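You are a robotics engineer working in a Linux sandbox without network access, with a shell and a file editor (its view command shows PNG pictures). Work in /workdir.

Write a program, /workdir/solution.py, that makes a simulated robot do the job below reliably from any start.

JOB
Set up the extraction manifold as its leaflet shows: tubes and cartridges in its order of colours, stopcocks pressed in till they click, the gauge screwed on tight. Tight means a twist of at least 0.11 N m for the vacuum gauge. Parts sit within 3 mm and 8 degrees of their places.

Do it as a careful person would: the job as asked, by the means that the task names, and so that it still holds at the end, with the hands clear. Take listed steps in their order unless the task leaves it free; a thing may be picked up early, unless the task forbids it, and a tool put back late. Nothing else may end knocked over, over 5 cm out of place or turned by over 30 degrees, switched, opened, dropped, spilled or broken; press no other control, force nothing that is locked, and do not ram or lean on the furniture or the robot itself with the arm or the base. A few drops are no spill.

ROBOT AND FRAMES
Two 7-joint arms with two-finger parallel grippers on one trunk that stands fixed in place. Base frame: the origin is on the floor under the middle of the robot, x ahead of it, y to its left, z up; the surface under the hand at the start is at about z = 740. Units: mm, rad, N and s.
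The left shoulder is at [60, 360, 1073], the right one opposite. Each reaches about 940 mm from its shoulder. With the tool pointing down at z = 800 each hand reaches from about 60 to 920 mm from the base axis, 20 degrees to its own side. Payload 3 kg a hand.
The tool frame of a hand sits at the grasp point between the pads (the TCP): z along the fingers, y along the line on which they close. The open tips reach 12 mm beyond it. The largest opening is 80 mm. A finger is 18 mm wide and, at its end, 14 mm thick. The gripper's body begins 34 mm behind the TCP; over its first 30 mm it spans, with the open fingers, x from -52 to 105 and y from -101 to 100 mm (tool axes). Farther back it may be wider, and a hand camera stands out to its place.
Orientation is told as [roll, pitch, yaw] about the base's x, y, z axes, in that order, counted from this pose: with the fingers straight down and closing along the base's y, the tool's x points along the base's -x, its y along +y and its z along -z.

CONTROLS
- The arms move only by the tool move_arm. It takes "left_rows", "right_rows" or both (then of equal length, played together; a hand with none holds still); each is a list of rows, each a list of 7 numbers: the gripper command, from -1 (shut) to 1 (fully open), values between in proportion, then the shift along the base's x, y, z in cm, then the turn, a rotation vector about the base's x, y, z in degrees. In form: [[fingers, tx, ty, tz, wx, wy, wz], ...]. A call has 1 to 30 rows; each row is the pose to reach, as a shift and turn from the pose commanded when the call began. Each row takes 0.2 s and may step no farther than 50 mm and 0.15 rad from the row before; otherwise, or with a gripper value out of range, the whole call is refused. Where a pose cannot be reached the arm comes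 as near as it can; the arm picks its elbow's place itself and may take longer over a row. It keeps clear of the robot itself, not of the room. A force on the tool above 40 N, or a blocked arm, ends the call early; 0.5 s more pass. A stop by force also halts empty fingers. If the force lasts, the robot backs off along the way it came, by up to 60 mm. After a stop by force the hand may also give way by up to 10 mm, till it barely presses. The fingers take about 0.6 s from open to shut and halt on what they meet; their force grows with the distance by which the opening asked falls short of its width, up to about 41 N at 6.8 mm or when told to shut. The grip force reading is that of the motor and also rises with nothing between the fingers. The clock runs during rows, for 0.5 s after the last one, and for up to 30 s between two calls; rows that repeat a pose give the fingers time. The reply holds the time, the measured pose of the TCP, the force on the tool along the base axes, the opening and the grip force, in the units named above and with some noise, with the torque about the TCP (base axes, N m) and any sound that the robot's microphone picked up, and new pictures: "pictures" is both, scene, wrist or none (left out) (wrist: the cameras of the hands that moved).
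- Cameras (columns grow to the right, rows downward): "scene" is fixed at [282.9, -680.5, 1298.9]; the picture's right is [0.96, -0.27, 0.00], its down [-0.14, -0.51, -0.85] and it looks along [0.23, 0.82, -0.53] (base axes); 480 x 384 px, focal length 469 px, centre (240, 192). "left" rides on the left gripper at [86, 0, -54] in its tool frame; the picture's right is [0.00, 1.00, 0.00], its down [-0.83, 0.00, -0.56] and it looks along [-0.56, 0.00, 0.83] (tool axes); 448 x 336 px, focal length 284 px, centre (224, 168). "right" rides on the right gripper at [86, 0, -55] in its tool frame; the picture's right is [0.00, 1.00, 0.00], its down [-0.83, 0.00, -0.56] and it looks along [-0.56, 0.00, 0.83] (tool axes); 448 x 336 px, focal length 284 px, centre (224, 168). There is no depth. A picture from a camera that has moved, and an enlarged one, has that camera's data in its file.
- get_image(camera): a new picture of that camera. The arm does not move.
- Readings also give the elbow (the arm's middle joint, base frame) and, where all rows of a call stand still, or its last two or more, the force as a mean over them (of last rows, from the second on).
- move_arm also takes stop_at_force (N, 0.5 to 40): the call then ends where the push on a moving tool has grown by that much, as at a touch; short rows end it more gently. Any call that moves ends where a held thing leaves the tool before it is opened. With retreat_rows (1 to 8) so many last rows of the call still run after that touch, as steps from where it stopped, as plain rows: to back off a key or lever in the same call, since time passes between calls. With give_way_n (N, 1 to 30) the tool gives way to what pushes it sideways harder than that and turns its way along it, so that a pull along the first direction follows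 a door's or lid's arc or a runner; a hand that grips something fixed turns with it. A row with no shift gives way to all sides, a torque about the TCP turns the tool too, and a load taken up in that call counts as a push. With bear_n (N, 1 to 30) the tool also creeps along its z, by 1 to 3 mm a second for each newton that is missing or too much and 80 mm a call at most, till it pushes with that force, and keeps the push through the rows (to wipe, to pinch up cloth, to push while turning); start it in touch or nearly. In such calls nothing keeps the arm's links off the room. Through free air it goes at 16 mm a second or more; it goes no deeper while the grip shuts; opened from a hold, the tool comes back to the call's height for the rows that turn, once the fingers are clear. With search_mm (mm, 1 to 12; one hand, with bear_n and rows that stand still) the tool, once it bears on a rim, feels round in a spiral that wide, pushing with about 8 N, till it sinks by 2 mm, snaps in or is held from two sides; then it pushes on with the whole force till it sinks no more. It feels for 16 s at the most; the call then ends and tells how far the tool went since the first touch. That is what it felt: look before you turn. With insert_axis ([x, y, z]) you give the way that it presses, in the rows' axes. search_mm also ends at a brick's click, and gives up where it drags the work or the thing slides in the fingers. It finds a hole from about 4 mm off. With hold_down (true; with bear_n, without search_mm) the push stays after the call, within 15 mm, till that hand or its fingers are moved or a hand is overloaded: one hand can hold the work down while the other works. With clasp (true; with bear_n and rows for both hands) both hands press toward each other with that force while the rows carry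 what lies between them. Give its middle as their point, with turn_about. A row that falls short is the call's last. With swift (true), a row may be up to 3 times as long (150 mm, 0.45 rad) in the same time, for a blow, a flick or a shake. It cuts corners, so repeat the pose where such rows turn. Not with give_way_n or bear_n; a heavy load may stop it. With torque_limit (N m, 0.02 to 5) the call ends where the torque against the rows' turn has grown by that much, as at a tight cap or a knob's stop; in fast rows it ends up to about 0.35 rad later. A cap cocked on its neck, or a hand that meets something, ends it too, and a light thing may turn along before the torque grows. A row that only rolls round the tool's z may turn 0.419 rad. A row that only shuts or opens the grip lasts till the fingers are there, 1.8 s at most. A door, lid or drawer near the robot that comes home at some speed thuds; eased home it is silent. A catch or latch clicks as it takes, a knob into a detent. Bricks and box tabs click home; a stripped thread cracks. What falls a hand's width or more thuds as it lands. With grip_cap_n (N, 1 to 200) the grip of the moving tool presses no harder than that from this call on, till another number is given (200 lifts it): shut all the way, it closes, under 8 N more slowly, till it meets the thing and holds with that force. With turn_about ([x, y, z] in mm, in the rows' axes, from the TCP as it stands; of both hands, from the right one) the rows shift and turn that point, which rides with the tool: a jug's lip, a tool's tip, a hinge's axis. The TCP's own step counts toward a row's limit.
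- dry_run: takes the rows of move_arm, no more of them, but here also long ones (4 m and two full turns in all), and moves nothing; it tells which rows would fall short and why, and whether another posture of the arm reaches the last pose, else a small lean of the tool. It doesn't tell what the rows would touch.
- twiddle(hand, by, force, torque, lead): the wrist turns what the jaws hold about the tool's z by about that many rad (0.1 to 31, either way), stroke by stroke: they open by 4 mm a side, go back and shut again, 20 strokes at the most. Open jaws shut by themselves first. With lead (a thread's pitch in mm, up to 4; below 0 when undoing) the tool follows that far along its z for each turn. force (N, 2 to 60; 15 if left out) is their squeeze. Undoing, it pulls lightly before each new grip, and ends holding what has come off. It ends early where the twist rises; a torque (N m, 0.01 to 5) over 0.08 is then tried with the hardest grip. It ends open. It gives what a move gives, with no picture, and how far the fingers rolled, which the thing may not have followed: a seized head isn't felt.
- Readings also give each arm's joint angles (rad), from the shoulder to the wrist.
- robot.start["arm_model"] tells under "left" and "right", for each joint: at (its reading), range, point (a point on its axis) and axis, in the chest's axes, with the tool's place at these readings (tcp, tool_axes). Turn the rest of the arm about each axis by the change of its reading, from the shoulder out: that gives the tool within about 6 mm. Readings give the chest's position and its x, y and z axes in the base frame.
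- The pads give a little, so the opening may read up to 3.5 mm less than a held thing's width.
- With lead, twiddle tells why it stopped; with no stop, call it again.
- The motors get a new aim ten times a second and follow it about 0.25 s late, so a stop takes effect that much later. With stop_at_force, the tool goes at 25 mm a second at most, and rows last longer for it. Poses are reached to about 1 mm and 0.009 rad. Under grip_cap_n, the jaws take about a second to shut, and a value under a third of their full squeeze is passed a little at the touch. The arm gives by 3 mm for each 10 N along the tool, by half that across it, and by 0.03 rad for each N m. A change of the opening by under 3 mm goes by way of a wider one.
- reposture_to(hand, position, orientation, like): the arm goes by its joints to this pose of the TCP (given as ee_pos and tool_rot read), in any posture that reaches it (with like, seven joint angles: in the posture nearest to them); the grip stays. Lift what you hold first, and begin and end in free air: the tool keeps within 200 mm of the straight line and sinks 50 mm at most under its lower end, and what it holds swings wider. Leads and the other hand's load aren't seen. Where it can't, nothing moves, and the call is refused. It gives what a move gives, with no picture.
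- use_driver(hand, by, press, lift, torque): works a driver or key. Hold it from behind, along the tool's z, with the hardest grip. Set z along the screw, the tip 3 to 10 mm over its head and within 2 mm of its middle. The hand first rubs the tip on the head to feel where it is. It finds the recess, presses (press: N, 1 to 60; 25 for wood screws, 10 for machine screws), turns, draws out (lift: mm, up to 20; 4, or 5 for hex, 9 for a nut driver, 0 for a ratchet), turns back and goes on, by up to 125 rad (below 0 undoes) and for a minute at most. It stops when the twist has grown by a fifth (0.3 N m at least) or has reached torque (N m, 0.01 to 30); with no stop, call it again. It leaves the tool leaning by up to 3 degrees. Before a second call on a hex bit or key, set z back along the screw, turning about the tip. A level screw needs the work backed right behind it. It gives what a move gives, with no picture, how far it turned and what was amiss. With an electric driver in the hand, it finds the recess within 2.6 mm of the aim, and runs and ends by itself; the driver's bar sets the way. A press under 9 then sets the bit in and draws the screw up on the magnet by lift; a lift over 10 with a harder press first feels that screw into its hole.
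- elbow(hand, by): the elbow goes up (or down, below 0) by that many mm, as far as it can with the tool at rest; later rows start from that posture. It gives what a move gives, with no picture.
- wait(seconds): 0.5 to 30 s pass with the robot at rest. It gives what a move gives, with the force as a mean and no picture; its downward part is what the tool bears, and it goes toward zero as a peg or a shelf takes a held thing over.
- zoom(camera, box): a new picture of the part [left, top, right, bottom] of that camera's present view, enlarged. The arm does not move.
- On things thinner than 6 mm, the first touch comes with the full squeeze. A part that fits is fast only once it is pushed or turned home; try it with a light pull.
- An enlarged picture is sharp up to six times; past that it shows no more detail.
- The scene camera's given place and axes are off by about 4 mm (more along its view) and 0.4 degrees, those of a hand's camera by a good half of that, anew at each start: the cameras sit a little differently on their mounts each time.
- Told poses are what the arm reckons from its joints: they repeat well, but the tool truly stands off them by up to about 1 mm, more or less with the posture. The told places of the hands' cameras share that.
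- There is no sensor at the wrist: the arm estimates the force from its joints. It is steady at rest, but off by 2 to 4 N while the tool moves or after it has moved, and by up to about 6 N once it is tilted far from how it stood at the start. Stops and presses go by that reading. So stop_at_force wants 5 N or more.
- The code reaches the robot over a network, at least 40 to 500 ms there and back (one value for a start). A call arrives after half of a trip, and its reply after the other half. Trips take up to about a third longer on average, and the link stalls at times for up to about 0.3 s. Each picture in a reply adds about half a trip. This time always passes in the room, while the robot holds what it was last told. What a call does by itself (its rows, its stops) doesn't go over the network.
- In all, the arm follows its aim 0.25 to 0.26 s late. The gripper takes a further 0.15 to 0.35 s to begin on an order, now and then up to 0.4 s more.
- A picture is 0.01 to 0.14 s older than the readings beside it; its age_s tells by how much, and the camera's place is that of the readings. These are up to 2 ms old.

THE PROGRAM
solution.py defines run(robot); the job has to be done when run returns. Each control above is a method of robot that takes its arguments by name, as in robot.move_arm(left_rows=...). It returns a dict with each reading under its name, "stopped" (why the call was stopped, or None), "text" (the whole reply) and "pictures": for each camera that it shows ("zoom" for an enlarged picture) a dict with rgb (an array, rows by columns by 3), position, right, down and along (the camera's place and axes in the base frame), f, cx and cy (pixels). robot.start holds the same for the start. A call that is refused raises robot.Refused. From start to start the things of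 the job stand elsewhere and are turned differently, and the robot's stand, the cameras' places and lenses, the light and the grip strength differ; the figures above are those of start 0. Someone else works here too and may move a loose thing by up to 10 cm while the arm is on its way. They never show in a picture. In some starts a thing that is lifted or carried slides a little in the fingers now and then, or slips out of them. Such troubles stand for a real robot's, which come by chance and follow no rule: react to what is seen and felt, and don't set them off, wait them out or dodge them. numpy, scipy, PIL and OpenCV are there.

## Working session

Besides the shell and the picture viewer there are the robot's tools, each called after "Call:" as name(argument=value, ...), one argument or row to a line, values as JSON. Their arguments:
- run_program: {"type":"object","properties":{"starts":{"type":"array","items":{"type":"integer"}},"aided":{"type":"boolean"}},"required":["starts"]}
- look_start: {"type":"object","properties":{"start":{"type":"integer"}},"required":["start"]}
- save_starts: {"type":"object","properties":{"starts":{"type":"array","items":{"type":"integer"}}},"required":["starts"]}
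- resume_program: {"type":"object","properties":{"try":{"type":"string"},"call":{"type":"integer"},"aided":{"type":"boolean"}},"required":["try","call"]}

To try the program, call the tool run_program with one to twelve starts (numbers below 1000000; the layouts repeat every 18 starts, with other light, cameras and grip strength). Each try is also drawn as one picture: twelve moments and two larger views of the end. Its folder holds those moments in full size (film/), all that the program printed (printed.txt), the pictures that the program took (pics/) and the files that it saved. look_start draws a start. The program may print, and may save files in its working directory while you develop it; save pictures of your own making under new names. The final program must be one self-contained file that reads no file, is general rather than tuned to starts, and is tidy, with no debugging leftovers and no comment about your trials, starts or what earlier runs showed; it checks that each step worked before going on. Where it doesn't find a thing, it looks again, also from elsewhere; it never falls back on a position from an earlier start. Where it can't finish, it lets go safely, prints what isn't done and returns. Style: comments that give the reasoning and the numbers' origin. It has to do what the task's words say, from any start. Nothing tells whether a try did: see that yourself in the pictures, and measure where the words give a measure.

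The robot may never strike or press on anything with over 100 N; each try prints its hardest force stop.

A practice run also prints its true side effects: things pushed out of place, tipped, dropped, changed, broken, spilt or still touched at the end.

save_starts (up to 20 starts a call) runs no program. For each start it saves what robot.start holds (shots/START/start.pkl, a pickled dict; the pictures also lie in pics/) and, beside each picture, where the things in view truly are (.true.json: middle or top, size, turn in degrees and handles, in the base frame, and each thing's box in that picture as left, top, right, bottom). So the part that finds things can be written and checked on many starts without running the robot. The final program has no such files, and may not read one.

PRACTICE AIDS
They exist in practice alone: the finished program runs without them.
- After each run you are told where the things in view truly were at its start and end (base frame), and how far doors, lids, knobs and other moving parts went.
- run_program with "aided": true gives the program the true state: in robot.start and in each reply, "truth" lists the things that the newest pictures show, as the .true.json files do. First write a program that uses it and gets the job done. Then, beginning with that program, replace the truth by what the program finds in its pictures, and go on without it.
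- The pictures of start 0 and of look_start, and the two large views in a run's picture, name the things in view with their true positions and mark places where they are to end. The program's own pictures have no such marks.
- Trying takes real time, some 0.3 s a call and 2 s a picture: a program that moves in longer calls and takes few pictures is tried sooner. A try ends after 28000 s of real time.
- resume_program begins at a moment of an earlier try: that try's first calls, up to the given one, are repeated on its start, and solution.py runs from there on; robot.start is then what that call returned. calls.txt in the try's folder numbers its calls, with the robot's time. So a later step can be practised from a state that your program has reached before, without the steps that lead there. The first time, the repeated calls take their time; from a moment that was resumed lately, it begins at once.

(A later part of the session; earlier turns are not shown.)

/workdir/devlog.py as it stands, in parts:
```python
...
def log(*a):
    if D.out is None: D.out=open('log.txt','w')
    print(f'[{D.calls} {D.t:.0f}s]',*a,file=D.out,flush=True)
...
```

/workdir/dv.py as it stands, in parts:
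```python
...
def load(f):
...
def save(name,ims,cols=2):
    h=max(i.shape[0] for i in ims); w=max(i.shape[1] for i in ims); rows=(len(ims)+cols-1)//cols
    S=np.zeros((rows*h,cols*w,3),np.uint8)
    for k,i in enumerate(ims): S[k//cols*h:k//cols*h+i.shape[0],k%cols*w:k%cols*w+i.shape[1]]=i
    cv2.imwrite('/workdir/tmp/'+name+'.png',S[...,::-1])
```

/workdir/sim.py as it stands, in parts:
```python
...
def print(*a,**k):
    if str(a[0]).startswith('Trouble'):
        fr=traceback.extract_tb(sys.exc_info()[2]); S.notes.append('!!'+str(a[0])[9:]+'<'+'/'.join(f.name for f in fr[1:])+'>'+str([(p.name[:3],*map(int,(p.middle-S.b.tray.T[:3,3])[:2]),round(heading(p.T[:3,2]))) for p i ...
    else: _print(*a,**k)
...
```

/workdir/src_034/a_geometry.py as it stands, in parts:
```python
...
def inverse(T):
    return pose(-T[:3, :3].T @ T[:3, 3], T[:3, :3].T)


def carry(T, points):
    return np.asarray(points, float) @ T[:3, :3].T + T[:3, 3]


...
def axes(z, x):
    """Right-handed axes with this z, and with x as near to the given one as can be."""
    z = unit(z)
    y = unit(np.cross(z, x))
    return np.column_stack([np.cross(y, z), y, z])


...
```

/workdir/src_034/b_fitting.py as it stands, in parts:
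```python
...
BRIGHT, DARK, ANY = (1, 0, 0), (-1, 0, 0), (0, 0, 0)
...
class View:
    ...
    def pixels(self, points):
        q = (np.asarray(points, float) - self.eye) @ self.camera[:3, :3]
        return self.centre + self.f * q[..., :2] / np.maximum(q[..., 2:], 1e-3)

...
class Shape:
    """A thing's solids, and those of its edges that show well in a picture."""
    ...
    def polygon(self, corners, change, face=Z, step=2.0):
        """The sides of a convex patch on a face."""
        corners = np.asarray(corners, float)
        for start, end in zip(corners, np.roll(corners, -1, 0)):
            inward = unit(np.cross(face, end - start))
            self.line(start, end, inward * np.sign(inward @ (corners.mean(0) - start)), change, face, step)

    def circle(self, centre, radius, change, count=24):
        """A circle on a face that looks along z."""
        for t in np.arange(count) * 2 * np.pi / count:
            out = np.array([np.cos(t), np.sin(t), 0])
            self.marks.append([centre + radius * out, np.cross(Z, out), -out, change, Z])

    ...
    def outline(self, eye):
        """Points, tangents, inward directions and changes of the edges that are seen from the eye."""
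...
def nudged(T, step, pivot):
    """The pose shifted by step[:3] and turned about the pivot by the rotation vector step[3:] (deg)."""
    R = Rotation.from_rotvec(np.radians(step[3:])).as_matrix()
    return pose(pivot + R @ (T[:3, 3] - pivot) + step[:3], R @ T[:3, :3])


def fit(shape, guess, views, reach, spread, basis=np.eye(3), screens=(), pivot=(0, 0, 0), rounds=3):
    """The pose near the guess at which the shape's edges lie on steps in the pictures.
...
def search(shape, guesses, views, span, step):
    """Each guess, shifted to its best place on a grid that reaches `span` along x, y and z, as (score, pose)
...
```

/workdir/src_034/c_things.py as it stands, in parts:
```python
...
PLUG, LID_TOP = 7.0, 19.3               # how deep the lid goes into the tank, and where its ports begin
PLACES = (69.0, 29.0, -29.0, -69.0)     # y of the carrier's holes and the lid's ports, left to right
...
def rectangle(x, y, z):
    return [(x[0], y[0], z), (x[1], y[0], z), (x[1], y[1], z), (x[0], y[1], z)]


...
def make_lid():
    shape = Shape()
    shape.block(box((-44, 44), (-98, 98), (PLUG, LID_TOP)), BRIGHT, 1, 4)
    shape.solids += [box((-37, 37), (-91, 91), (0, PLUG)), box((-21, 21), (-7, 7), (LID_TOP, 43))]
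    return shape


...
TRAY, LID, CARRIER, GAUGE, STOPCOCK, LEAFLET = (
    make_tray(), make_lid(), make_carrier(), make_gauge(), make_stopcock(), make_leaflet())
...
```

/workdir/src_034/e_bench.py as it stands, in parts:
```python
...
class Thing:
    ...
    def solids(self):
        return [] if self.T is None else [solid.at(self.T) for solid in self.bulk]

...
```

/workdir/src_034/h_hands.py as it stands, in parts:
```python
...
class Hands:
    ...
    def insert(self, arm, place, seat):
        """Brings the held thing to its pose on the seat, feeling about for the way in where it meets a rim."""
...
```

```bash
cd /workdir && cat dv.py; grep -h "grip lid\|lower lid" runs/034_start*/log.txt | cut -c1-190 | head -60
```

```text
from dev import *
def load(f):
    kind,colour,T0,T,views,arms,solids=pickle.load(open(f,'rb'))
    shape={'stopcock':STOPCOCK,'lid':LID,'tank':TANK,'carrier':CARRIER,'gauge':GAUGE}.get(kind) or (CARTRIDGES if kind=='cartridge' else TUBES)[colour]
    V=[];A=[]
    for d in views:
        k=int(np.argmin([np.linalg.norm((a[1]@MOUNT)[:3,3]-d['camera'][:3,3]) for a in arms]))
        v=View(d,d['camera'],arms[k][0]); v.clear=d['clear']; V.append(v); A.append(arms[k])
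    th=Thing(kind,shape,colour); th.T=T0
    return th,T0,T,V,A,[Solid(*s) for s in solids]
def save(name,ims,cols=2):
    h=max(i.shape[0] for i in ims); w=max(i.shape[1] for i in ims); rows=(len(ims)+cols-1)//cols
    S=np.zeros((rows*h,cols*w,3),np.uint8)
    for k,i in enumerate(ims): S[k//cols*h:k//cols*h+i.shape[0],k%cols*w:k%cols*w+i.shape[1]]=i
    cv2.imwrite('/workdir/tmp/'+name+'.png',S[...,::-1])
[124 252s]   grip lid [0.91, 0.91] slid [-0.4  0.   0.5] [ 0. -0.  0.] at [634. 239. 812.] tilt 0 ERR [-0.5  0.2  0.3] ttilt 0 dyaw -0.1 
[126 256s]   grip lid [0.77, 0.77] slid [-0.1  0.   0. ] [-0.  0.  0.] at [601.   6. 912.] tilt 0 ERR [ 0.3  0.4 -0.6] ttilt 0 dyaw -0.0 
[128 260s]   lower lid off [0.4 0.5 3.3] left p[599.9   7.5 907.6] z[-0.14  0.   -0.99] F[-0.7, 0.0, 1.1] gap 13.9 gf 25.9
[143 335s]   grip lid [0.9, 0.9] slid [-0.8 -0.   0.1] [ 0.  0. -0.] at [734. 338. 813.] tilt 0 ERR [ 0.3  0.1 -0.9] ttilt 0 dyaw 0.2 
[145 339s]   grip lid [0.94, 0.94] slid [-0.1 -0.   0.1] [-0. -0. -0.] at [700. 107. 910.] tilt 0 ERR [ 0.1 -0.8 -0.6] ttilt 0 dyaw -0.0 
[147 344s]   lower lid off [ 0.6 -0.   3.7] left p[701.  107.1 907. ] z[-0. -0. -1.] F[0.2, 1.3, 5.4] gap 13.8 gf 40.8
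[128 279s]   grip lid [0.84, 0.84] slid [ 0.  -0.2  0.3] [ 0. -0. -0.] at [538. 321. 812.] tilt 0 ERR [ 0.2  0.1 -0.7] ttilt 0 dyaw -0.2 
[130 283s]   grip lid [0.75, 0.75] slid [-0.   0.1 -0.1] [-0.  0.  0.] at [501. 108. 912.] tilt 0 ERR [ 0.8 -0.1 -0.4] ttilt 0 dyaw 0.2 
[132 287s]   lower lid off [0.1 0.3 4.3] left p[499.7 108.1 907.8] z[-0.26 -0.   -0.97] F[1.4, 0.9, -3.7] gap 13.8 gf 29.7
[117 233s]   grip lid [0.95, 0.95] slid [ 0.1 -0.   0. ] [ 0.  0. -0.] at [533. 439. 812.] tilt 0 ERR [-1.8  0.6 -0.1] ttilt 0 dyaw 0.5 
[119 236s]   grip lid [0.5, 0.51] slid [0.2 0.  0.1] [-0.  0.  0.] at [500. 208. 912.] tilt 0 ERR [-1.4  0.  -0.3] ttilt 0 dyaw -0.4 
[121 241s]   lower lid off [-0.1  0.   4.2] left p[500.  208.5 907.6] z[-0.26  0.   -0.97] F[-0.1, 0.9, 2.8] gap 14.0 gf 35.3
[126 258s]   grip lid [0.94, 0.6] slid [ 0.2 -0.1  0.2] [0. 1. 0.] at [536. 239. 812.] tilt 0 ERR [ 0.9  0.8 -0.5] ttilt 0 dyaw -0.1 
[128 260s]   grip lid [0.61, 0.61] slid [-0.2  0.1  0.1] [-0. -0.  0.] at [500.   9. 911.] tilt 0 ERR [ 0.6  1.  -0.6] ttilt 0 dyaw 0.0 
[130 264s]   lower lid off [0.9 0.2 3.6] left p[500.9   8.9 907.6] z[-0.26 -0.   -0.96] F[0.1, -2.6, 4.4] gap 13.8 gf 41.8
[128 274s]   grip lid [0.92, 0.92] slid [ 0.4 -0.   0.2] [ 0.  0. -0.] at [534. 238. 813.] tilt 0 ERR [-0.6  0.6 -0.1] ttilt 0 dyaw -0.2 
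[130 278s]   grip lid [0.54, 0.26] slid [0.1 0.  0. ] [-0.  0.  0.] at [500.   7. 912.] tilt 0 ERR [-0.5  0.1  0.5] ttilt 0 dyaw -0.0 
[132 282s]   lower lid off [-0.3  0.1  4.6] left p[499.8   7.5 908.4] z[-0.25 -0.   -0.97] F[1.4, -0.4, 0.1] gap 14.0 gf 25.7
[124 278s]   grip lid [0.81, 0.9] slid [0.1 0.  0.6] [-0. -1. -0.] at [585. 338. 812.] tilt 1 ERR [-0.4  0.4  0.1] ttilt 0 dyaw 0.2 
[126 281s]   grip lid [0.4, 0.52] slid [ 1.  -0.3  0.3] [ 0. -2.  0.] at [548. 109. 910.] tilt 2 ERR [-1.8 -0.3 -0.5] ttilt 1 dyaw -0.7 
[128 285s]   lower lid off [ 0.8  0.  12.9] left p[553.  109.1 916.6] z[-0.18  0.   -0.98] F[-0.6, 0.2, -1.2] gap 14.0 gf 35.4
[130 286s]   grip lid [0.43, 0.64] slid [ 0.  -0.1 -0.1] [0. 0. 0.] at [551. 109. 905.] tilt 0 ERR [-1.6  0.1  0.3] ttilt 3 dyaw -0.8 
[132 290s]   lower lid off [-0.8 -0.1  6.2] left p[551.3 109.  909.8] z[-0.18  0.   -0.98] F[-4.0, -0.8, 0.0] gap 14.0 gf 34.9
[134 291s]   grip lid [0.65, 0.65] slid [0.8 0.  0. ] [-0. -1. -0.] at [549. 109. 902.] tilt 1 ERR [-3.1 -0.1  0.3] ttilt 2 dyaw -0.6 
[136 294s]   lower lid off [ 0.4 -0.3 13.5] left p[556.  108.8 916.9] z[-0.2   0.   -0.98] F[0.9, 0.1, -1.8] gap 14.0 gf 35.1
[138 295s]   grip lid [0.44, 0.69] slid [-0.8 -0.  -0.3] [0. 2. 0.] at [554. 109. 906.] tilt 2 ERR [-2.1 -0.2  0.2] ttilt 3 dyaw 0.1 
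[140 300s]   lower lid off [ 0.7 -0.6  5.8] left p[550.1 108.5 909.1] z[-0.17  0.   -0.99] F[-0.1, -0.8, -0.8] gap 14.0 gf 35.2
[142 301s]   grip lid [0.66, 0.66] slid [-0.   0.1 -0.3] [-0.  1. -0.] at [548. 109. 903.] tilt 1 ERR [-1.6 -0.3  0.9] ttilt 2 dyaw 0.0 
[144 304s]   lower lid off [ 0.6 -0.6 12.5] left p[552.7 110.2 915.5] z[-0.15  0.   -0.99] F[0.5, -1.2, -0.7] gap 14.0 gf 34.8
[146 306s]   grip lid [0.48, 0.63] slid [ 0.7 -0.2  0.3] [ 0. -1.  0.] at [550. 110. 905.] tilt 1 ERR [-2.7  0.4  0.5] ttilt 1 dyaw -0.7 
[148 310s]   lower lid off [-0.9  0.1  7. ] left p[550.7 107.2 910.1] z[-0.18  0.01 -0.98] F[-0.9, 0.3, -2.0] gap 14.0 gf 34.6
[150 311s]   grip lid [0.66, 0.66] slid [ 0.4  0.1 -0. ] [-0. -1. -0.] at [549. 107. 903.] tilt 1 ERR [-2.9  0.4  0.7] ttilt 2 dyaw -0.5 
[152 314s]   lower lid off [-0.7 -0.1 11.3] left p[551.8 110.2 914.3] z[-0.19  0.02 -0.98] F[0.7, 0.5, -1.0] gap 14.0 gf 35.2
[154 315s]   grip lid [0.55, 0.55] slid [-0.6  0.5 -0.1] [-1.  0. -1.] at [549. 111. 903.] tilt 1 ERR [-3.3 -0.3  0.3] ttilt 3 dyaw 0.5 
[156 319s]   lower lid off [ 1.5 -0.3 13.6] left p[555.1 106.9 916.6] z[-0.18 -0.01 -0.98] F[0.4, 0.1, -0.8] gap 14.0 gf 35.2
[158 320s]   grip lid [0.37, 0.47] slid [ 0.5 -0.1 -0. ] [ 0. -1.  0.] at [552. 107. 906.] tilt 1 ERR [-3.4 -0.2  0.7] ttilt 2 dyaw 0.2 
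[160 323s]   lower lid off [ 0.1 -0.1 13.8] left p[557.3 108.7 916.7] z[-0.19 -0.   -0.98] F[0.3, 0.0, -1.8] gap 14.0 gf 35.4
[162 324s]   grip lid [0.51, 0.49] slid [-0.5 -0.1 -0. ] [0. 1. 0.] at [555. 109. 906.] tilt 1 ERR [-3.   0.6  0.4] ttilt 3 dyaw 0.2 
[164 329s]   lower lid off [0.7 0.3 6.6] left p[549.4 109.3 909.6] z[-0.18 -0.   -0.98] F[1.3, -0.1, -0.9] gap 14.0 gf 35.0
[166 330s]   grip lid [0.49, 0.74] slid [ 1.3 -0.1 -0.1] [ 0. -1. -0.] at [544. 109. 903.] tilt 1 ERR [-5.1  0.2  0.6] ttilt 2 dyaw 0.7 
[168 334s]   lower lid off [ 0.8  0.2 14.5] left p[558.9 110.9 917. ] z[-0.21  0.   -0.98] F[0.2, 0.6, -1.5] gap 14.0 gf 34.6
[170 335s]   grip lid [0.43, 0.44] slid [-0.7 -0.2 -0. ] [0. 1. 1.] at [555. 111. 907.] tilt 1 ERR [-4.  -0.3  0.6] ttilt 3 dyaw -0.1 
[172 340s]   lower lid off [0.5 0.  7.3] left p[551.  107.3 910. ] z[-0.2   0.   -0.98] F[0.2, 0.2, 0.7] gap 14.0 gf 35.3
[174 340s]   grip lid [0.44, 0.58] slid [ 0.6 -0.1 -0. ] [ 0. -1.  0.] at [546. 108. 902.] tilt 0 ERR [-4.9  0.6  0.3] ttilt 3 dyaw -0.3 
[176 344s]   lower lid off [ 0.1 -1.1 11.5] left p[551.7 109.4 914. ] z[-0.21  0.02 -0.98] F[-0.7, -1.5, -1.9] gap 14.0 gf 35.0
[178 345s]   grip lid [0.67, 0.64] slid [-1.2  0.2 -0.1] [-0.  1. -0.] at [549. 111. 904.] tilt 1 ERR [-3.  -0.1  0.9] ttilt 3 dyaw -0.4 
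[180 349s]   lower lid off [-0.5 -0.3 13.6] left p[555.6 106.8 916.3] z[-0.19 -0.   -0.98] F[0.5, -0.1, -0.3] gap 14.0 gf 34.7
[182 350s]   grip lid [0.43, 0.42] slid [-0.7 -0.2  0.2] [0. 0. 0.] at [554. 107. 906.] tilt 0 ERR [-2.3 -0.1  0.5] ttilt 2 dyaw -0.1 
[184 354s]   lower lid off [-0.2 -0.8 11.7] left p[551.9 111.7 914.7] z[-0.18  0.01 -0.98] F[-2.0, 0.6, -1.5] gap 14.0 gf 35.3
[186 355s]   grip lid [0.65, 0.63] slid [ 1.3  0.1 -0.1] [-0. -1. -0.] at [548. 112. 905.] tilt 1 ERR [-3.6  0.1  0.9] ttilt 2 dyaw 0.4 
[188 358s]   lower lid off [ 1.6 -0.2 14.3] left p[555.7 105.1 916.9] z[-0.21 -0.   -0.98] F[0.9, 0.6, -2.2] gap 14.0 gf 35.2
[192 365s]   lower lid off [ 0.8 -0.2  1.2] left p[589.5 339.  783.7] z[-0.21 -0.   -0.98] F[0.0, 0.7, 1.2] gap 14.0 gf 35.2
[203 383s]   grip lid [0.83, 0.82] slid [ 0.3 -0.   0.4] [ 0. -1. -0.] at [587. 339. 811.] tilt 1 ERR [ 0.2 -0.3 -0.7] ttilt 0 dyaw 0.4 
[205 386s]   grip lid [0.43, 0.69] slid [ 0.8 -0.2  0.2] [ 0. -1.  0.] at [549. 108. 912.] tilt 1 ERR [-2.2 -0.9 -0.4] ttilt 1 dyaw -0.5 
[207 391s]   lower lid off [-0.4 -0.2  5.5] left p[552.4 108.8 909. ] z[-0.17  0.   -0.99] F[-2.8, 1.2, 0.0] gap 14.0 gf 35.2
[128 268s]   grip lid [0.96, 0.96] slid [-0.  0. -0.] [-0. -0.  0.] at [584. 338. 813.] tilt 0 ERR [-0.8  0.2  0.7] ttilt 0 dyaw 0.1 
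[130 272s]   grip lid [0.9, 0.9] slid [-0.1 -0.  -0.1] [ 0. -0. -0.] at [550. 108. 911.] tilt 0 ERR [-1.4 -0.7 -0.1] ttilt 1 dyaw -0.3 
[132 275s]   lower lid off [0.4 0.  4.3] left p[549.1 108.5 907.8] z[-0.13  0.   -0.99] F[-2.4, 1.7, 5.0] gap 13.8 gf 43.1
[136 294s]   grip lid [0.9, 0.91] slid [0.4 0.  0.5] [ 0. -0. -0.] at [584. 339. 812.] tilt 0 ERR [-0.9 -0.2 -0.2] ttilt 0 dyaw 0.4 
[138 298s]   grip lid [0.67, 0.67] slid [-0.2  0.   0. ] [-0.  0. -0.] at [551. 108. 911.] tilt 0 ERR [-0.3  0.1 -1.1] ttilt 0 dyaw -0.2 
```

```bash
cd /workdir && cat > tmp/t61.py <<'EOF'
import sys; sys.path.insert(0,'/workdir')
from dv import *
ims=[]
for f in ('90/v0124','90/v0126','90/v0130','87/v0119'):
    s,n=f.split('/'); th,T0,T,V,A,S=load(f'runs/034_start{s}/{n}_grip.pkl'); v=V[0]; im=v.rgb.copy()
    e=LID.outline(carry(inverse(T),v.eye))
    for p in v.pixels(carry(T,e[:,0])): cv2.circle(im,tuple(int(x) for x in p),1,(255,0,0),-1)
    ims.append(im); print(im.shape)
save('a1',ims)
EOF
cat dev.py | head -20; python tmp/t61.py
```

```text
"""Development helpers: load src modules into one namespace."""
import glob, pickle, sys, json, time
for f in sorted(glob.glob('/workdir/src/*.py')): exec(compile(open(f).read(),f,'exec'))
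from meas import sheet, ld
np.set_printoptions(suppress=True,precision=2,linewidth=170)
NOM=pose((86,0,-54.5),np.array([[0,1,0],[-.8268,0,-.5625],[-.5625,0,.8268]]).T)
NOM[:3,:3]=Rotation.from_matrix(NOM[:3,:3]).as_matrix()
def told(s,h): return pose(s[h+'_ee_pos'],Rotation.from_euler('xyz',s[h+'_tool_rot']).as_matrix()@DOWN)
def which(c,s): return min(['left','right'],key=lambda h:np.linalg.norm(np.array(s[h+'_ee_pos'])-c['position']))
def draw(view,items,scale=1,screens=()):
    im=cv2.resize(view.rgb,None,fx=scale,fy=scale,interpolation=cv2.INTER_CUBIC)
    for sh,T in items:
        e=sh.outline(carry(inverse(T),view.eye)); P=carry(T,e[:,0]); P=P[view.shows(P,screens)]
        for u in view.pixels(P)*scale-.5: cv2.circle(im,tuple(int(x*16) for x in u),14,(255,0,255),-1,cv2.LINE_AA,4)
    return im
def show(T): return f"{T[:3,3].round(2)} r{np.degrees(rotvec(T[:3,:3])).round(2)}"
def _pads(gap,yb=9.72,x=8.75,zt=12.0,zr=-5.4,rho=4.0,yr=8.4):
    s=Shape()
    for k in (-1,1):
        y=lambda d:k*(gap/2+d)
(336, 448, 3)
(336, 448, 3)
(336, 448, 3)
(336, 448, 3)
```

View /workdir/tmp/a1.png

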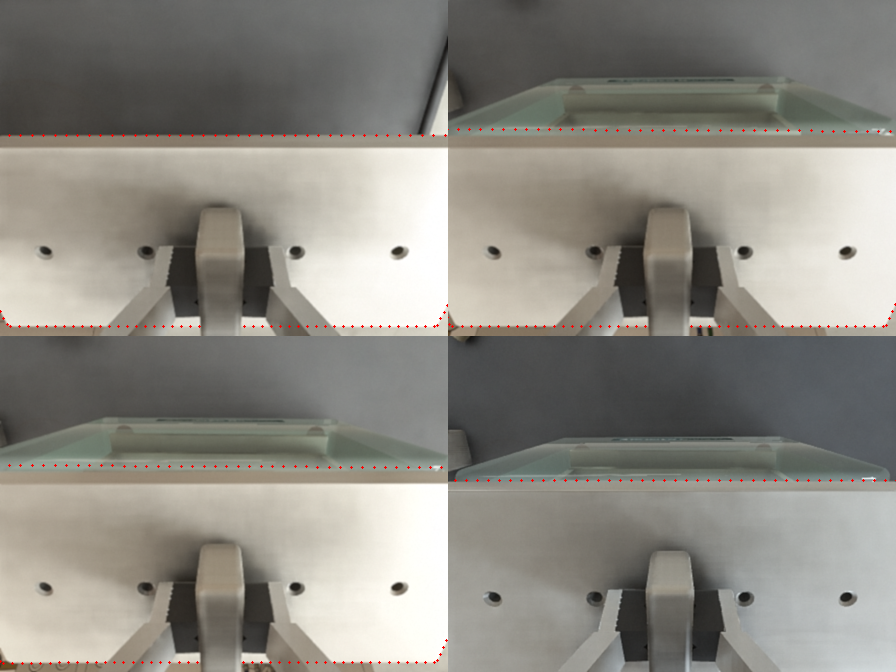

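```bash
cd /workdir && cat > tmp/t62.py <<'EOF'
import sys; sys.path.insert(0,'/workdir')
from dv import *
import re
def mk(r,top=True,ins=0.5):
    s=Shape()
    if top: s.polygon(rectangle((-44+ins,44-ins),(-98+ins,98-ins),LID_TOP-.3),BRIGHT,step=4)
    for y in PLACES: s.circle(np.array([0,y,LID_TOP]),r,DARK,16)
    s.solids=LID.solids[2:]
    return s
shapes={'old':LID,'r4.2':mk(4.2),'r3.8':mk(3.8)}
for d in sorted(glob.glob('runs/034_start*'))+sorted(glob.glob('runs/029_start*')):
    L=[l for l in open(d+'/log.txt') if 'grip lid' in l][:3]
    out=d[-2:]
    for l in L[:2]:
        n=int(l[1:].split()[0]); th,T0,T,V,A,S=load(f'{d}/v{n:04d}_grip.pkl'); tool=A[0][1]
        err=np.array(re.search(r'ERR \[(.*?)\]',l).group(1).split(),float); true=carry(T,(0,0,21.5))-err
        if l is L[0]: G0=inverse(tool)@T0
        T0=tool@G0
        basis=axes(T0[:3,2],np.cross(tool[:3,1],T0[:3,2])); pads=carry(inverse(G0),3.35*Z)
        for k,s in shapes.items():
            F,q=fit(s,T0,V,2,(1.5,.4,1.5,.7,3,.7),basis,pivot=pads,rounds=4)
            e=carry(F,(0,0,21.5))-true
            out+=f" | {q:.2f} x{e[0]:+.1f} z{e[2]:+.1f} p{np.degrees(F[0,2]):+.1f}"
        out+=' ||'
    print(out)
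EOF
python tmp/t62.py
```

```text
84 | 0.91 x-0.5 z+0.3 p-0.0 | 0.44 x-0.3 z+0.5 p+0.1 | 0.54 x-0.3 z+0.3 p-0.1 || | 0.76 x+0.2 z-0.5 p+0.1 | 0.47 x+0.6 z-1.3 p-0.8 | 0.58 x+0.3 z-0.6 p-0.2 ||
85 | 0.90 x+0.3 z-0.9 p-0.1 | 0.44 x+0.5 z-1.2 p+0.7 | 0.51 x+0.6 z-1.0 p+0.5 || | 0.94 x+0.1 z-0.5 p-0.2 | 0.44 x+0.4 z-0.8 p+0.5 | 0.50 x+0.3 z-0.8 p+0.5 ||
86 | 0.84 x+0.2 z-0.7 p+0.2 | 0.50 x+0.3 z-0.8 p+0.6 | 0.61 x-0.0 z-0.9 p+0.7 || | 0.75 x+0.9 z-0.3 p+0.2 | 0.50 x+0.7 z-0.6 p+0.8 | 0.61 x+0.5 z-0.7 p+0.9 ||
87 | 0.95 x-1.8 z-0.1 p+0.0 | 0.28 x-1.9 z-1.2 p-0.3 | 0.31 x-2.0 z-0.5 p-0.5 || | 0.50 x-1.4 z-0.3 p+0.2 | 0.30 x-1.5 z-0.6 p+2.5 | 0.41 x-0.9 z-0.9 p+1.0 ||
88 | 0.94 x+0.9 z-0.5 p-0.4 | 0.59 x+1.5 z-0.4 p-0.2 | 0.74 x+0.7 z-0.8 p+0.1 || | 0.61 x+0.8 z-0.4 p+0.0 | 0.50 x+0.6 z-0.8 p+0.6 | 0.63 x+0.3 z-0.9 p+0.7 ||
89 | 0.92 x-0.6 z-0.1 p-0.1 | 0.34 x-0.6 z-0.8 p-0.2 | 0.41 x-0.6 z-0.1 p-0.5 || | 0.54 x-0.5 z+0.5 p+0.2 | 0.39 x-0.7 z+0.5 p+1.8 | 0.51 x-0.3 z+0.5 p+0.2 ||
90 | 0.81 x-0.4 z+0.1 p-0.6 | 0.58 x+0.1 z-0.9 p-1.7 | 0.62 x-0.3 z-0.2 p-1.1 || | 0.40 x+0.4 z+0.2 p+0.9 | 0.56 x+0.5 z-1.4 p-1.2 | 0.61 x+0.0 z-0.4 p-0.5 ||
91 | 0.96 x-0.8 z+0.7 p-0.4 | 0.35 x-1.2 z+0.6 p+1.6 | 0.48 x-0.8 z+0.6 p+0.5 || | 0.90 x-1.4 z-0.1 p+0.3 | 0.34 x-1.8 z-0.4 p+2.0 | 0.47 x-1.3 z-0.4 p+0.7 ||
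92 | 0.90 x-0.9 z-0.2 p-0.5 | 0.55 x-0.3 z-1.2 p-1.5 | 0.62 x-0.9 z-0.2 p-0.7 || | 0.66 x-0.4 z-0.9 p+0.2 | 0.56 x-0.4 z-1.1 p-0.3 | 0.65 x-0.5 z-1.0 p-0.3 ||
93 | 0.61 x+0.1 z+0.0 p-0.2 | 0.50 x-0.6 z+0.1 p-0.1 | 0.58 x-0.1 z+0.2 p-0.2 || | 0.69 x-0.6 z-0.7 p+0.1 | 0.54 x-0.5 z-0.7 p-0.1 | 0.63 x-0.3 z-0.8 p-0.2 ||
94 | 0.91 x-1.4 z-1.2 p+0.5 | 0.44 x-1.8 z-0.4 p+1.0 | 0.55 x-1.1 z-1.3 p+0.3 || | 0.83 x-0.6 z-1.7 p+0.1 | 0.45 x-0.9 z-1.0 p+0.5 | 0.55 x-0.4 z-1.8 p-0.1 ||
95 | 0.90 x+1.4 z-0.5 p+0.3 | 0.49 x+1.7 z-0.5 p+0.6 | 0.62 x+1.3 z-0.7 p+0.8 || | 0.81 x+1.3 z+0.0 p-0.1 | 0.43 x+1.0 z-0.4 p+0.6 | 0.56 x+1.3 z-0.1 p+0.5 ||
72 | 0.90 x-0.4 z-0.1 p-0.6 | 0.50 x-0.4 z-0.2 p-0.9 | 0.60 x-0.4 z-0.0 p-0.8 || | 0.54 x+0.0 z+0.2 p+0.5 | 0.55 x-0.2 z-0.1 p-0.4 | 0.64 x-0.2 z-0.0 p-0.3 ||
73 | 0.93 x-0.7 z-0.4 p-0.1 | 0.39 x-0.0 z-1.8 p-1.5 | 0.44 x-0.1 z-1.0 p-0.6 || | 0.80 x-0.8 z+0.3 p+0.1 | 0.43 x+0.2 z-1.4 p-1.5 | 0.53 x-0.2 z-0.6 p-0.8 ||
74
75 | 0.95 x-0.1 z-0.2 p+0.0 | 0.56 x-0.4 z-0.5 p+0.1 | 0.71 x-0.3 z-0.4 p+0.1 || | 0.57 x+1.0 z+0.8 p-0.1 | 0.55 x+0.7 z+0.3 p+0.6 | 0.70 x+0.4 z+0.3 p+0.7 ||
76 | 0.95 x-1.1 z-0.2 p+0.4 | 0.50 x-0.3 z-1.1 p-0.5 | 0.65 x-1.0 z-0.3 p+0.1 || | 0.85 x-0.4 z+0.0 p+0.1 | 0.51 x-0.2 z-0.1 p-0.2 | 0.66 x-0.2 z-0.1 p-0.2 ||
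77 | 0.89 x+0.0 z-0.8 p+0.6 | 0.46 x+0.2 z-0.8 p+0.9 | 0.57 x+0.3 z-0.7 p+0.8 || | 0.74 x-0.0 z-0.3 p-0.1 | 0.48 x+0.1 z-0.3 p+0.3 | 0.62 x-0.0 z-0.4 p+0.4 ||
78
79 | 0.93 x-0.5 z-1.2 p+0.0 | 0.28 x-0.3 z-2.0 p+0.9 | 0.46 x-0.1 z-1.5 p-0.3 || | 0.73 x-0.8 z+0.2 p+0.6 | 0.36 x-0.5 z-0.7 p+0.5 | 0.55 x-0.4 z-0.1 p-0.5 ||
80 | 0.32 x+0.4 z+0.0 p-0.0 | 0.44 x+0.0 z-0.8 p-0.0 | 0.57 x+0.3 z-0.3 p-0.0 || | 0.72 x+0.2 z-0.2 p-0.4 | 0.55 x+0.3 z-0.2 p-0.7 | 0.65 x+0.3 z-0.2 p-0.7 ||
81 | 0.96 x-0.2 z+0.3 p-0.1 | 0.28 x+0.2 z-0.9 p-0.5 | 0.35 x+0.1 z-0.1 p-0.6 || | 0.81 x-0.7 z+0.8 p+0.1 | 0.44 x-0.5 z-0.2 p+0.8 | 0.50 x-0.6 z+0.5 p+0.3 ||
82 | 0.86 x+0.7 z+0.5 p+0.3 | 0.52 x+0.0 z-0.7 p+1.6 | 0.59 x+0.6 z+0.1 p+1.0 || | 0.89 x+1.1 z+1.1 p+0.2 | 0.55 x+0.6 z-0.0 p+1.5 | 0.60 x+1.1 z+0.7 p+1.0 ||
83 | 0.93 x-0.8 z+0.8 p+0.6 | 0.54 x-0.2 z-0.3 p-1.1 | 0.55 x-0.7 z+0.6 p-0.4 || | 0.48 x-0.5 z+0.2 p-0.6 | 0.34 x-1.1 z-0.2 p+0.2 | 0.51 x-0.6 z-0.2 p-1.3 ||
```

```bash
cd /workdir && python - <<'EOF'
import re
s=open('tmp/t62.py').read()
s=s.replace("shapes={'old':LID,'r4.2':mk(4.2),'r3.8':mk(3.8)}","""def both(r,n):
    s=make_lid()
    for y in PLACES: s.circle(np.array([0,y,LID_TOP]),r,DARK,n)
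    return s
shapes={'old':LID,'r3.6':mk(3.6),'both':both(3.7,32)}""")
s=s.replace("+sorted(glob.glob('runs/029_start*'))","")
open('tmp/t62.py','w').write(s)
s=s.replace("034_start*","034_start90").replace("[:3]\n","[:17]\n").replace("L[:2]","L").replace("out+=' ||'","out+='\\n'")
open('tmp/t63.py','w').write(s)
EOF
python tmp/t62.py; python tmp/t63.py
```

```text
84 | 0.91 x-0.5 z+0.3 p-0.0 | 0.65 x-0.4 z+0.4 p-0.0 | 0.67 x-0.5 z+0.4 p+0.2 || | 0.76 x+0.2 z-0.5 p+0.1 | 0.69 x+0.2 z-0.5 p-0.1 | 0.61 x+0.3 z-0.5 p+0.1 ||
85 | 0.90 x+0.3 z-0.9 p-0.1 | 0.58 x+0.5 z-1.1 p+0.6 | 0.69 x+0.1 z-1.1 p+0.1 || | 0.94 x+0.1 z-0.5 p-0.2 | 0.57 x+0.3 z-0.7 p+0.4 | 0.71 x-0.1 z-0.8 p-0.0 ||
86 | 0.84 x+0.2 z-0.7 p+0.2 | 0.67 x+0.1 z-0.9 p+0.7 | 0.66 x-0.1 z-0.9 p+0.4 || | 0.75 x+0.9 z-0.3 p+0.2 | 0.67 x+0.6 z-0.7 p+0.9 | 0.63 x+0.3 z-0.8 p+0.6 ||
87 | 0.95 x-1.8 z-0.1 p+0.0 | 0.47 x-1.5 z-0.6 p+0.7 | 0.68 x-1.5 z-0.5 p+3.0 || | 0.50 x-1.4 z-0.3 p+0.2 | 0.52 x-0.9 z-0.7 p+0.5 | 0.53 x-1.1 z-0.5 p+2.6 ||
88 | 0.94 x+0.9 z-0.5 p-0.4 | 0.82 x+0.7 z-0.8 p+0.1 | 0.81 x+0.5 z-0.8 p-0.2 || | 0.61 x+0.8 z-0.4 p+0.0 | 0.71 x+0.4 z-0.9 p+0.7 | 0.67 x+0.2 z-0.9 p+0.3 ||
89 | 0.92 x-0.6 z-0.1 p-0.1 | 0.53 x-0.5 z-0.0 p-1.1 | 0.74 x-0.4 z-0.0 p+2.9 || | 0.54 x-0.5 z+0.5 p+0.2 | 0.64 x-0.3 z+0.6 p-0.3 | 0.64 x-0.3 z+0.6 p+2.7 ||
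90 | 0.81 x-0.4 z+0.1 p-0.6 | 0.70 x-0.4 z+0.2 p-0.8 | 0.56 x-0.3 z+0.1 p-0.5 || | 0.40 x+0.4 z+0.2 p+0.9 | 0.69 x-0.0 z-0.3 p-0.3 | 0.40 x+0.4 z-0.5 p+0.1 ||
91 | 0.96 x-0.8 z+0.7 p-0.4 | 0.62 x-0.6 z+0.5 p-0.3 | 0.68 x-0.8 z+0.6 p+0.8 || | 0.90 x-1.4 z-0.1 p+0.3 | 0.62 x-1.3 z-0.4 p+0.5 | 0.69 x-1.4 z-0.3 p+1.8 ||
92 | 0.90 x-0.9 z-0.2 p-0.5 | 0.73 x-0.9 z-0.1 p-0.6 | 0.66 x-0.9 z-0.1 p-0.3 || | 0.66 x-0.4 z-0.9 p+0.2 | 0.77 x-0.5 z-1.0 p-0.2 | 0.59 x-0.3 z-1.1 p+0.1 ||
93 | 0.61 x+0.1 z+0.0 p-0.2 | 0.70 x-0.0 z+0.2 p-0.2 | 0.53 x-0.1 z+0.1 p-0.1 || | 0.69 x-0.6 z-0.7 p+0.1 | 0.74 x-0.4 z-0.8 p-0.1 | 0.54 x-0.4 z-0.8 p+0.1 ||
94 | 0.91 x-1.4 z-1.2 p+0.5 | 0.68 x-1.2 z-1.2 p+0.3 | 0.68 x-1.4 z-1.2 p+0.5 || | 0.83 x-0.6 z-1.7 p+0.1 | 0.65 x-0.3 z-1.8 p-0.1 | 0.62 x-0.5 z-1.8 p+0.0 ||
95 | 0.90 x+1.4 z-0.5 p+0.3 | 0.70 x+1.4 z-0.6 p+0.8 | 0.74 x+1.2 z-0.7 p+0.4 || | 0.81 x+1.3 z+0.0 p-0.1 | 0.65 x+1.4 z-0.0 p+0.4 | 0.74 x+1.1 z-0.1 p+0.0 ||
90 | 0.81 x-0.4 z+0.1 p-0.6 | 0.70 x-0.4 z+0.2 p-0.8 | 0.56 x-0.3 z+0.1 p-0.5
 | 0.40 x+0.4 z+0.2 p+0.9 | 0.69 x-0.0 z-0.3 p-0.3 | 0.40 x+0.4 z-0.5 p+0.1
 | 0.39 x+0.5 z+1.0 p+3.3 | 0.69 x+0.2 z+0.3 p+1.9 | 0.41 x+0.7 z+0.0 p+2.3
 | 0.50 x-1.2 z+0.5 p+1.0 | 0.70 x-0.2 z+0.1 p+1.3 | 0.43 x+0.3 z-0.1 p+1.6
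 | 0.58 x-0.7 z+0.0 p+2.8 | 0.69 x-0.7 z-0.1 p+2.4 | 0.47 x-0.6 z-0.2 p+2.7
 | 0.65 x-1.6 z+0.9 p+0.8 | 0.70 x-0.5 z+0.3 p+0.8 | 0.42 x-1.4 z+1.1 p+1.2
 | 0.39 x+0.1 z+0.6 p+1.5 | 0.70 x-0.2 z+0.1 p+0.3 | 0.42 x+0.2 z-0.2 p+0.7
 | 0.49 x-0.8 z+0.5 p+1.0 | 0.71 x+0.1 z+0.2 p+1.3 | 0.43 x+0.5 z-0.0 p+1.7
 | 0.38 x-1.4 z+0.4 p+2.4 | 0.69 x-1.0 z-0.2 p+1.8 | 0.43 x-0.6 z-0.4 p+2.2
 | 0.57 x-0.2 z+0.3 p+1.6 | 0.69 x-0.3 z+0.1 p+1.1 | 0.48 x-0.1 z-0.0 p+1.5
 | 0.54 x-0.5 z-0.0 p+2.7 | 0.69 x-0.6 z-0.1 p+2.2 | 0.46 x-0.4 z-0.3 p+2.5
 | 0.72 x-0.9 z-0.4 p+1.4 | 0.72 x-0.8 z-0.3 p+1.3 | 0.54 x-0.8 z-0.3 p+1.5
 | 0.58 x-0.6 z-0.1 p+2.8 | 0.71 x-0.6 z-0.2 p+2.5 | 0.48 x-0.5 z-0.3 p+2.8
 | 0.57 x-1.4 z-0.5 p+2.1 | 0.71 x-0.7 z-0.6 p+2.3 | 0.43 x-0.7 z-0.6 p+2.6
 | 0.39 x-0.0 z+0.7 p+3.7 | 0.69 x-0.5 z+0.1 p+2.3 | 0.41 x-0.1 z-0.1 p+2.8
 | 0.56 x-0.5 z+0.1 p+1.5 | 0.69 x-0.5 z+0.1 p+1.2 | 0.47 x-0.4 z+0.0 p+1.5
 | 0.50 x-1.1 z+0.6 p+0.8 | 0.70 x+0.0 z+0.2 p+1.1 | 0.43 x+0.4 z+0.1 p+1.5
```

```bash
cd /workdir && python - <<'EOF'
s=open('tmp/t62.py').read()
s=s.replace("shapes={'old':LID,'r3.6':mk(3.6),'both':both(3.7,32)}","shapes={'r3.2':mk(3.2),'r3.4':mk(3.4),'r3.6':mk(3.6)}")
s=s.replace("out+=' ||'","F,q=fit(shapes['r3.4'],nudged(T0,np.r_[3,0,-1,0,3,0],carry(T0,pads)),V,7,(4,.4,4,.7,8,.7),basis,pivot=pads,rounds=4); out+=f' far {q:.2f} {(carry(F,(0,0,21.5))-true)[[0,2]].round(1)} ||'")
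open('tmp/t62.py','w').write(s)
EOF
python tmp/t62.py; cat ed.py
```

```text
84 | 0.68 x-0.4 z+0.5 p+0.0 | 0.72 x-0.4 z+0.4 p+0.0 | 0.65 x-0.4 z+0.4 p-0.0 far 0.72 [-0.4  0.4] || | 0.74 x+0.2 z-0.4 p-0.1 | 0.77 x+0.2 z-0.4 p-0.1 | 0.69 x+0.2 z-0.5 p-0.1 far 0.77 [ 0.2 -0.5] ||
85 | 0.62 x+0.6 z-1.0 p+0.5 | 0.63 x+0.5 z-1.1 p+0.6 | 0.58 x+0.5 z-1.1 p+0.6 far 0.63 [ 0.5 -1.1] || | 0.62 x+0.5 z-0.6 p+0.3 | 0.63 x+0.4 z-0.7 p+0.4 | 0.57 x+0.3 z-0.7 p+0.4 far 0.46 [7.6 2.2] ||
86 | 0.67 x+0.3 z-0.8 p+0.6 | 0.70 x+0.2 z-0.8 p+0.6 | 0.67 x+0.1 z-0.9 p+0.7 far 0.69 [ 0.2 -0.8] || | 0.68 x+0.7 z-0.7 p+0.8 | 0.70 x+0.6 z-0.7 p+0.8 | 0.67 x+0.6 z-0.7 p+0.9 far 0.70 [ 0.6 -0.7] ||
87 | 0.51 x-1.8 z-0.3 p-1.9 | 0.57 x-1.5 z-0.5 p+0.1 | 0.47 x-1.5 z-0.6 p+0.7 far 0.52 [-1.6 -0.5] || | 0.54 x-1.0 z-0.6 p-0.5 | 0.59 x-1.0 z-0.7 p+0.1 | 0.52 x-0.9 z-0.7 p+0.5 far 0.59 [-1.  -0.7] ||
88 | 0.80 x+0.8 z-0.7 p+0.1 | 0.85 x+0.7 z-0.7 p+0.1 | 0.82 x+0.7 z-0.8 p+0.1 far 0.85 [ 0.7 -0.7] || | 0.69 x+0.6 z-0.8 p+0.6 | 0.73 x+0.5 z-0.8 p+0.6 | 0.71 x+0.4 z-0.9 p+0.7 far 0.73 [ 0.5 -0.8] ||
89 | 0.55 x-0.6 z+0.1 p-2.0 | 0.59 x-0.6 z+0.0 p-1.7 | 0.53 x-0.5 z-0.0 p-1.1 far 0.59 [-0.5  0. ] || | 0.60 x-0.2 z+0.6 p-1.1 | 0.68 x-0.3 z+0.6 p-0.6 | 0.64 x-0.3 z+0.6 p-0.3 far 0.68 [-0.3  0.6] ||
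90 | 0.79 x-0.5 z+0.3 p-0.8 | 0.79 x-0.5 z+0.2 p-0.8 | 0.70 x-0.4 z+0.2 p-0.8 far 0.79 [-0.5  0.2] || | 0.77 x-0.0 z-0.2 p-0.3 | 0.77 x-0.0 z-0.2 p-0.3 | 0.69 x-0.0 z-0.3 p-0.3 far 0.76 [-0.  -0.2] ||
91 | 0.61 x-0.4 z+0.4 p-0.8 | 0.69 x-0.5 z+0.5 p-0.4 | 0.62 x-0.6 z+0.5 p-0.3 far 0.69 [-0.5  0.4] || | 0.60 x-1.2 z-0.4 p+0.1 | 0.68 x-1.3 z-0.3 p+0.3 | 0.62 x-1.3 z-0.4 p+0.5 far 0.67 [-1.2 -0.4] ||
92 | 0.73 x-1.0 z-0.0 p-0.6 | 0.78 x-0.9 z-0.1 p-0.6 | 0.73 x-0.9 z-0.1 p-0.6 far 0.78 [-0.9 -0.1] || | 0.77 x-0.5 z-0.9 p-0.2 | 0.82 x-0.5 z-0.9 p-0.2 | 0.77 x-0.5 z-1.0 p-0.2 far 0.82 [-0.5 -0.9] ||
93 | 0.77 x+0.1 z+0.0 p-0.2 | 0.78 x+0.0 z+0.1 p-0.2 | 0.70 x-0.0 z+0.2 p-0.2 far 0.45 [ 2.6 -0.2] || | 0.81 x-0.6 z-0.6 p+0.0 | 0.83 x-0.5 z-0.7 p-0.0 | 0.74 x-0.4 z-0.8 p-0.1 far 0.83 [-0.5 -0.7] ||
94 | 0.72 x-1.3 z-1.2 p+0.4 | 0.76 x-1.3 z-1.2 p+0.4 | 0.68 x-1.2 z-1.2 p+0.3 far 0.76 [-1.2 -1.2] || | 0.71 x-0.3 z-1.8 p-0.1 | 0.72 x-0.3 z-1.8 p-0.1 | 0.65 x-0.3 z-1.8 p-0.1 far 0.72 [-0.3 -1.8] ||
95 | 0.68 x+1.6 z-0.5 p+0.7 | 0.72 x+1.5 z-0.6 p+0.7 | 0.70 x+1.4 z-0.6 p+0.8 far 0.72 [ 1.5 -0.6] || | 0.64 x+1.5 z+0.0 p+0.4 | 0.69 x+1.4 z-0.0 p+0.4 | 0.65 x+1.4 z-0.0 p+0.4 far 0.36 [ 5.4 -3. ] ||
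def sub(f,a,b,n=1):
    f='/workdir/src/'+[x for x in __import__('os').listdir('/workdir/src') if x.startswith(f)][0] if len(f)==1 else f
    s=open(f).read(); assert s.count(a)>=1,(f,a); assert n is None or s.count(a)==n,(f,a,s.count(a)); open(f,'w').write(s.replace(a,b))
def between(f,a,b,new):
    """replace from the start of a up to (not including) b; b=None: to the end"""
    f='/workdir/src/'+[x for x in __import__('os').listdir('/workdir/src') if x.startswith(f)][0] if len(f)==1 else f
    s=open(f).read(); assert s.count(a)==1,(f,a,s.count(a)); i=s.index(a); j=len(s) if b is None else s.index(b,i+len(a)); open(f,'w').write(s[:i]+new+s[j:])
```

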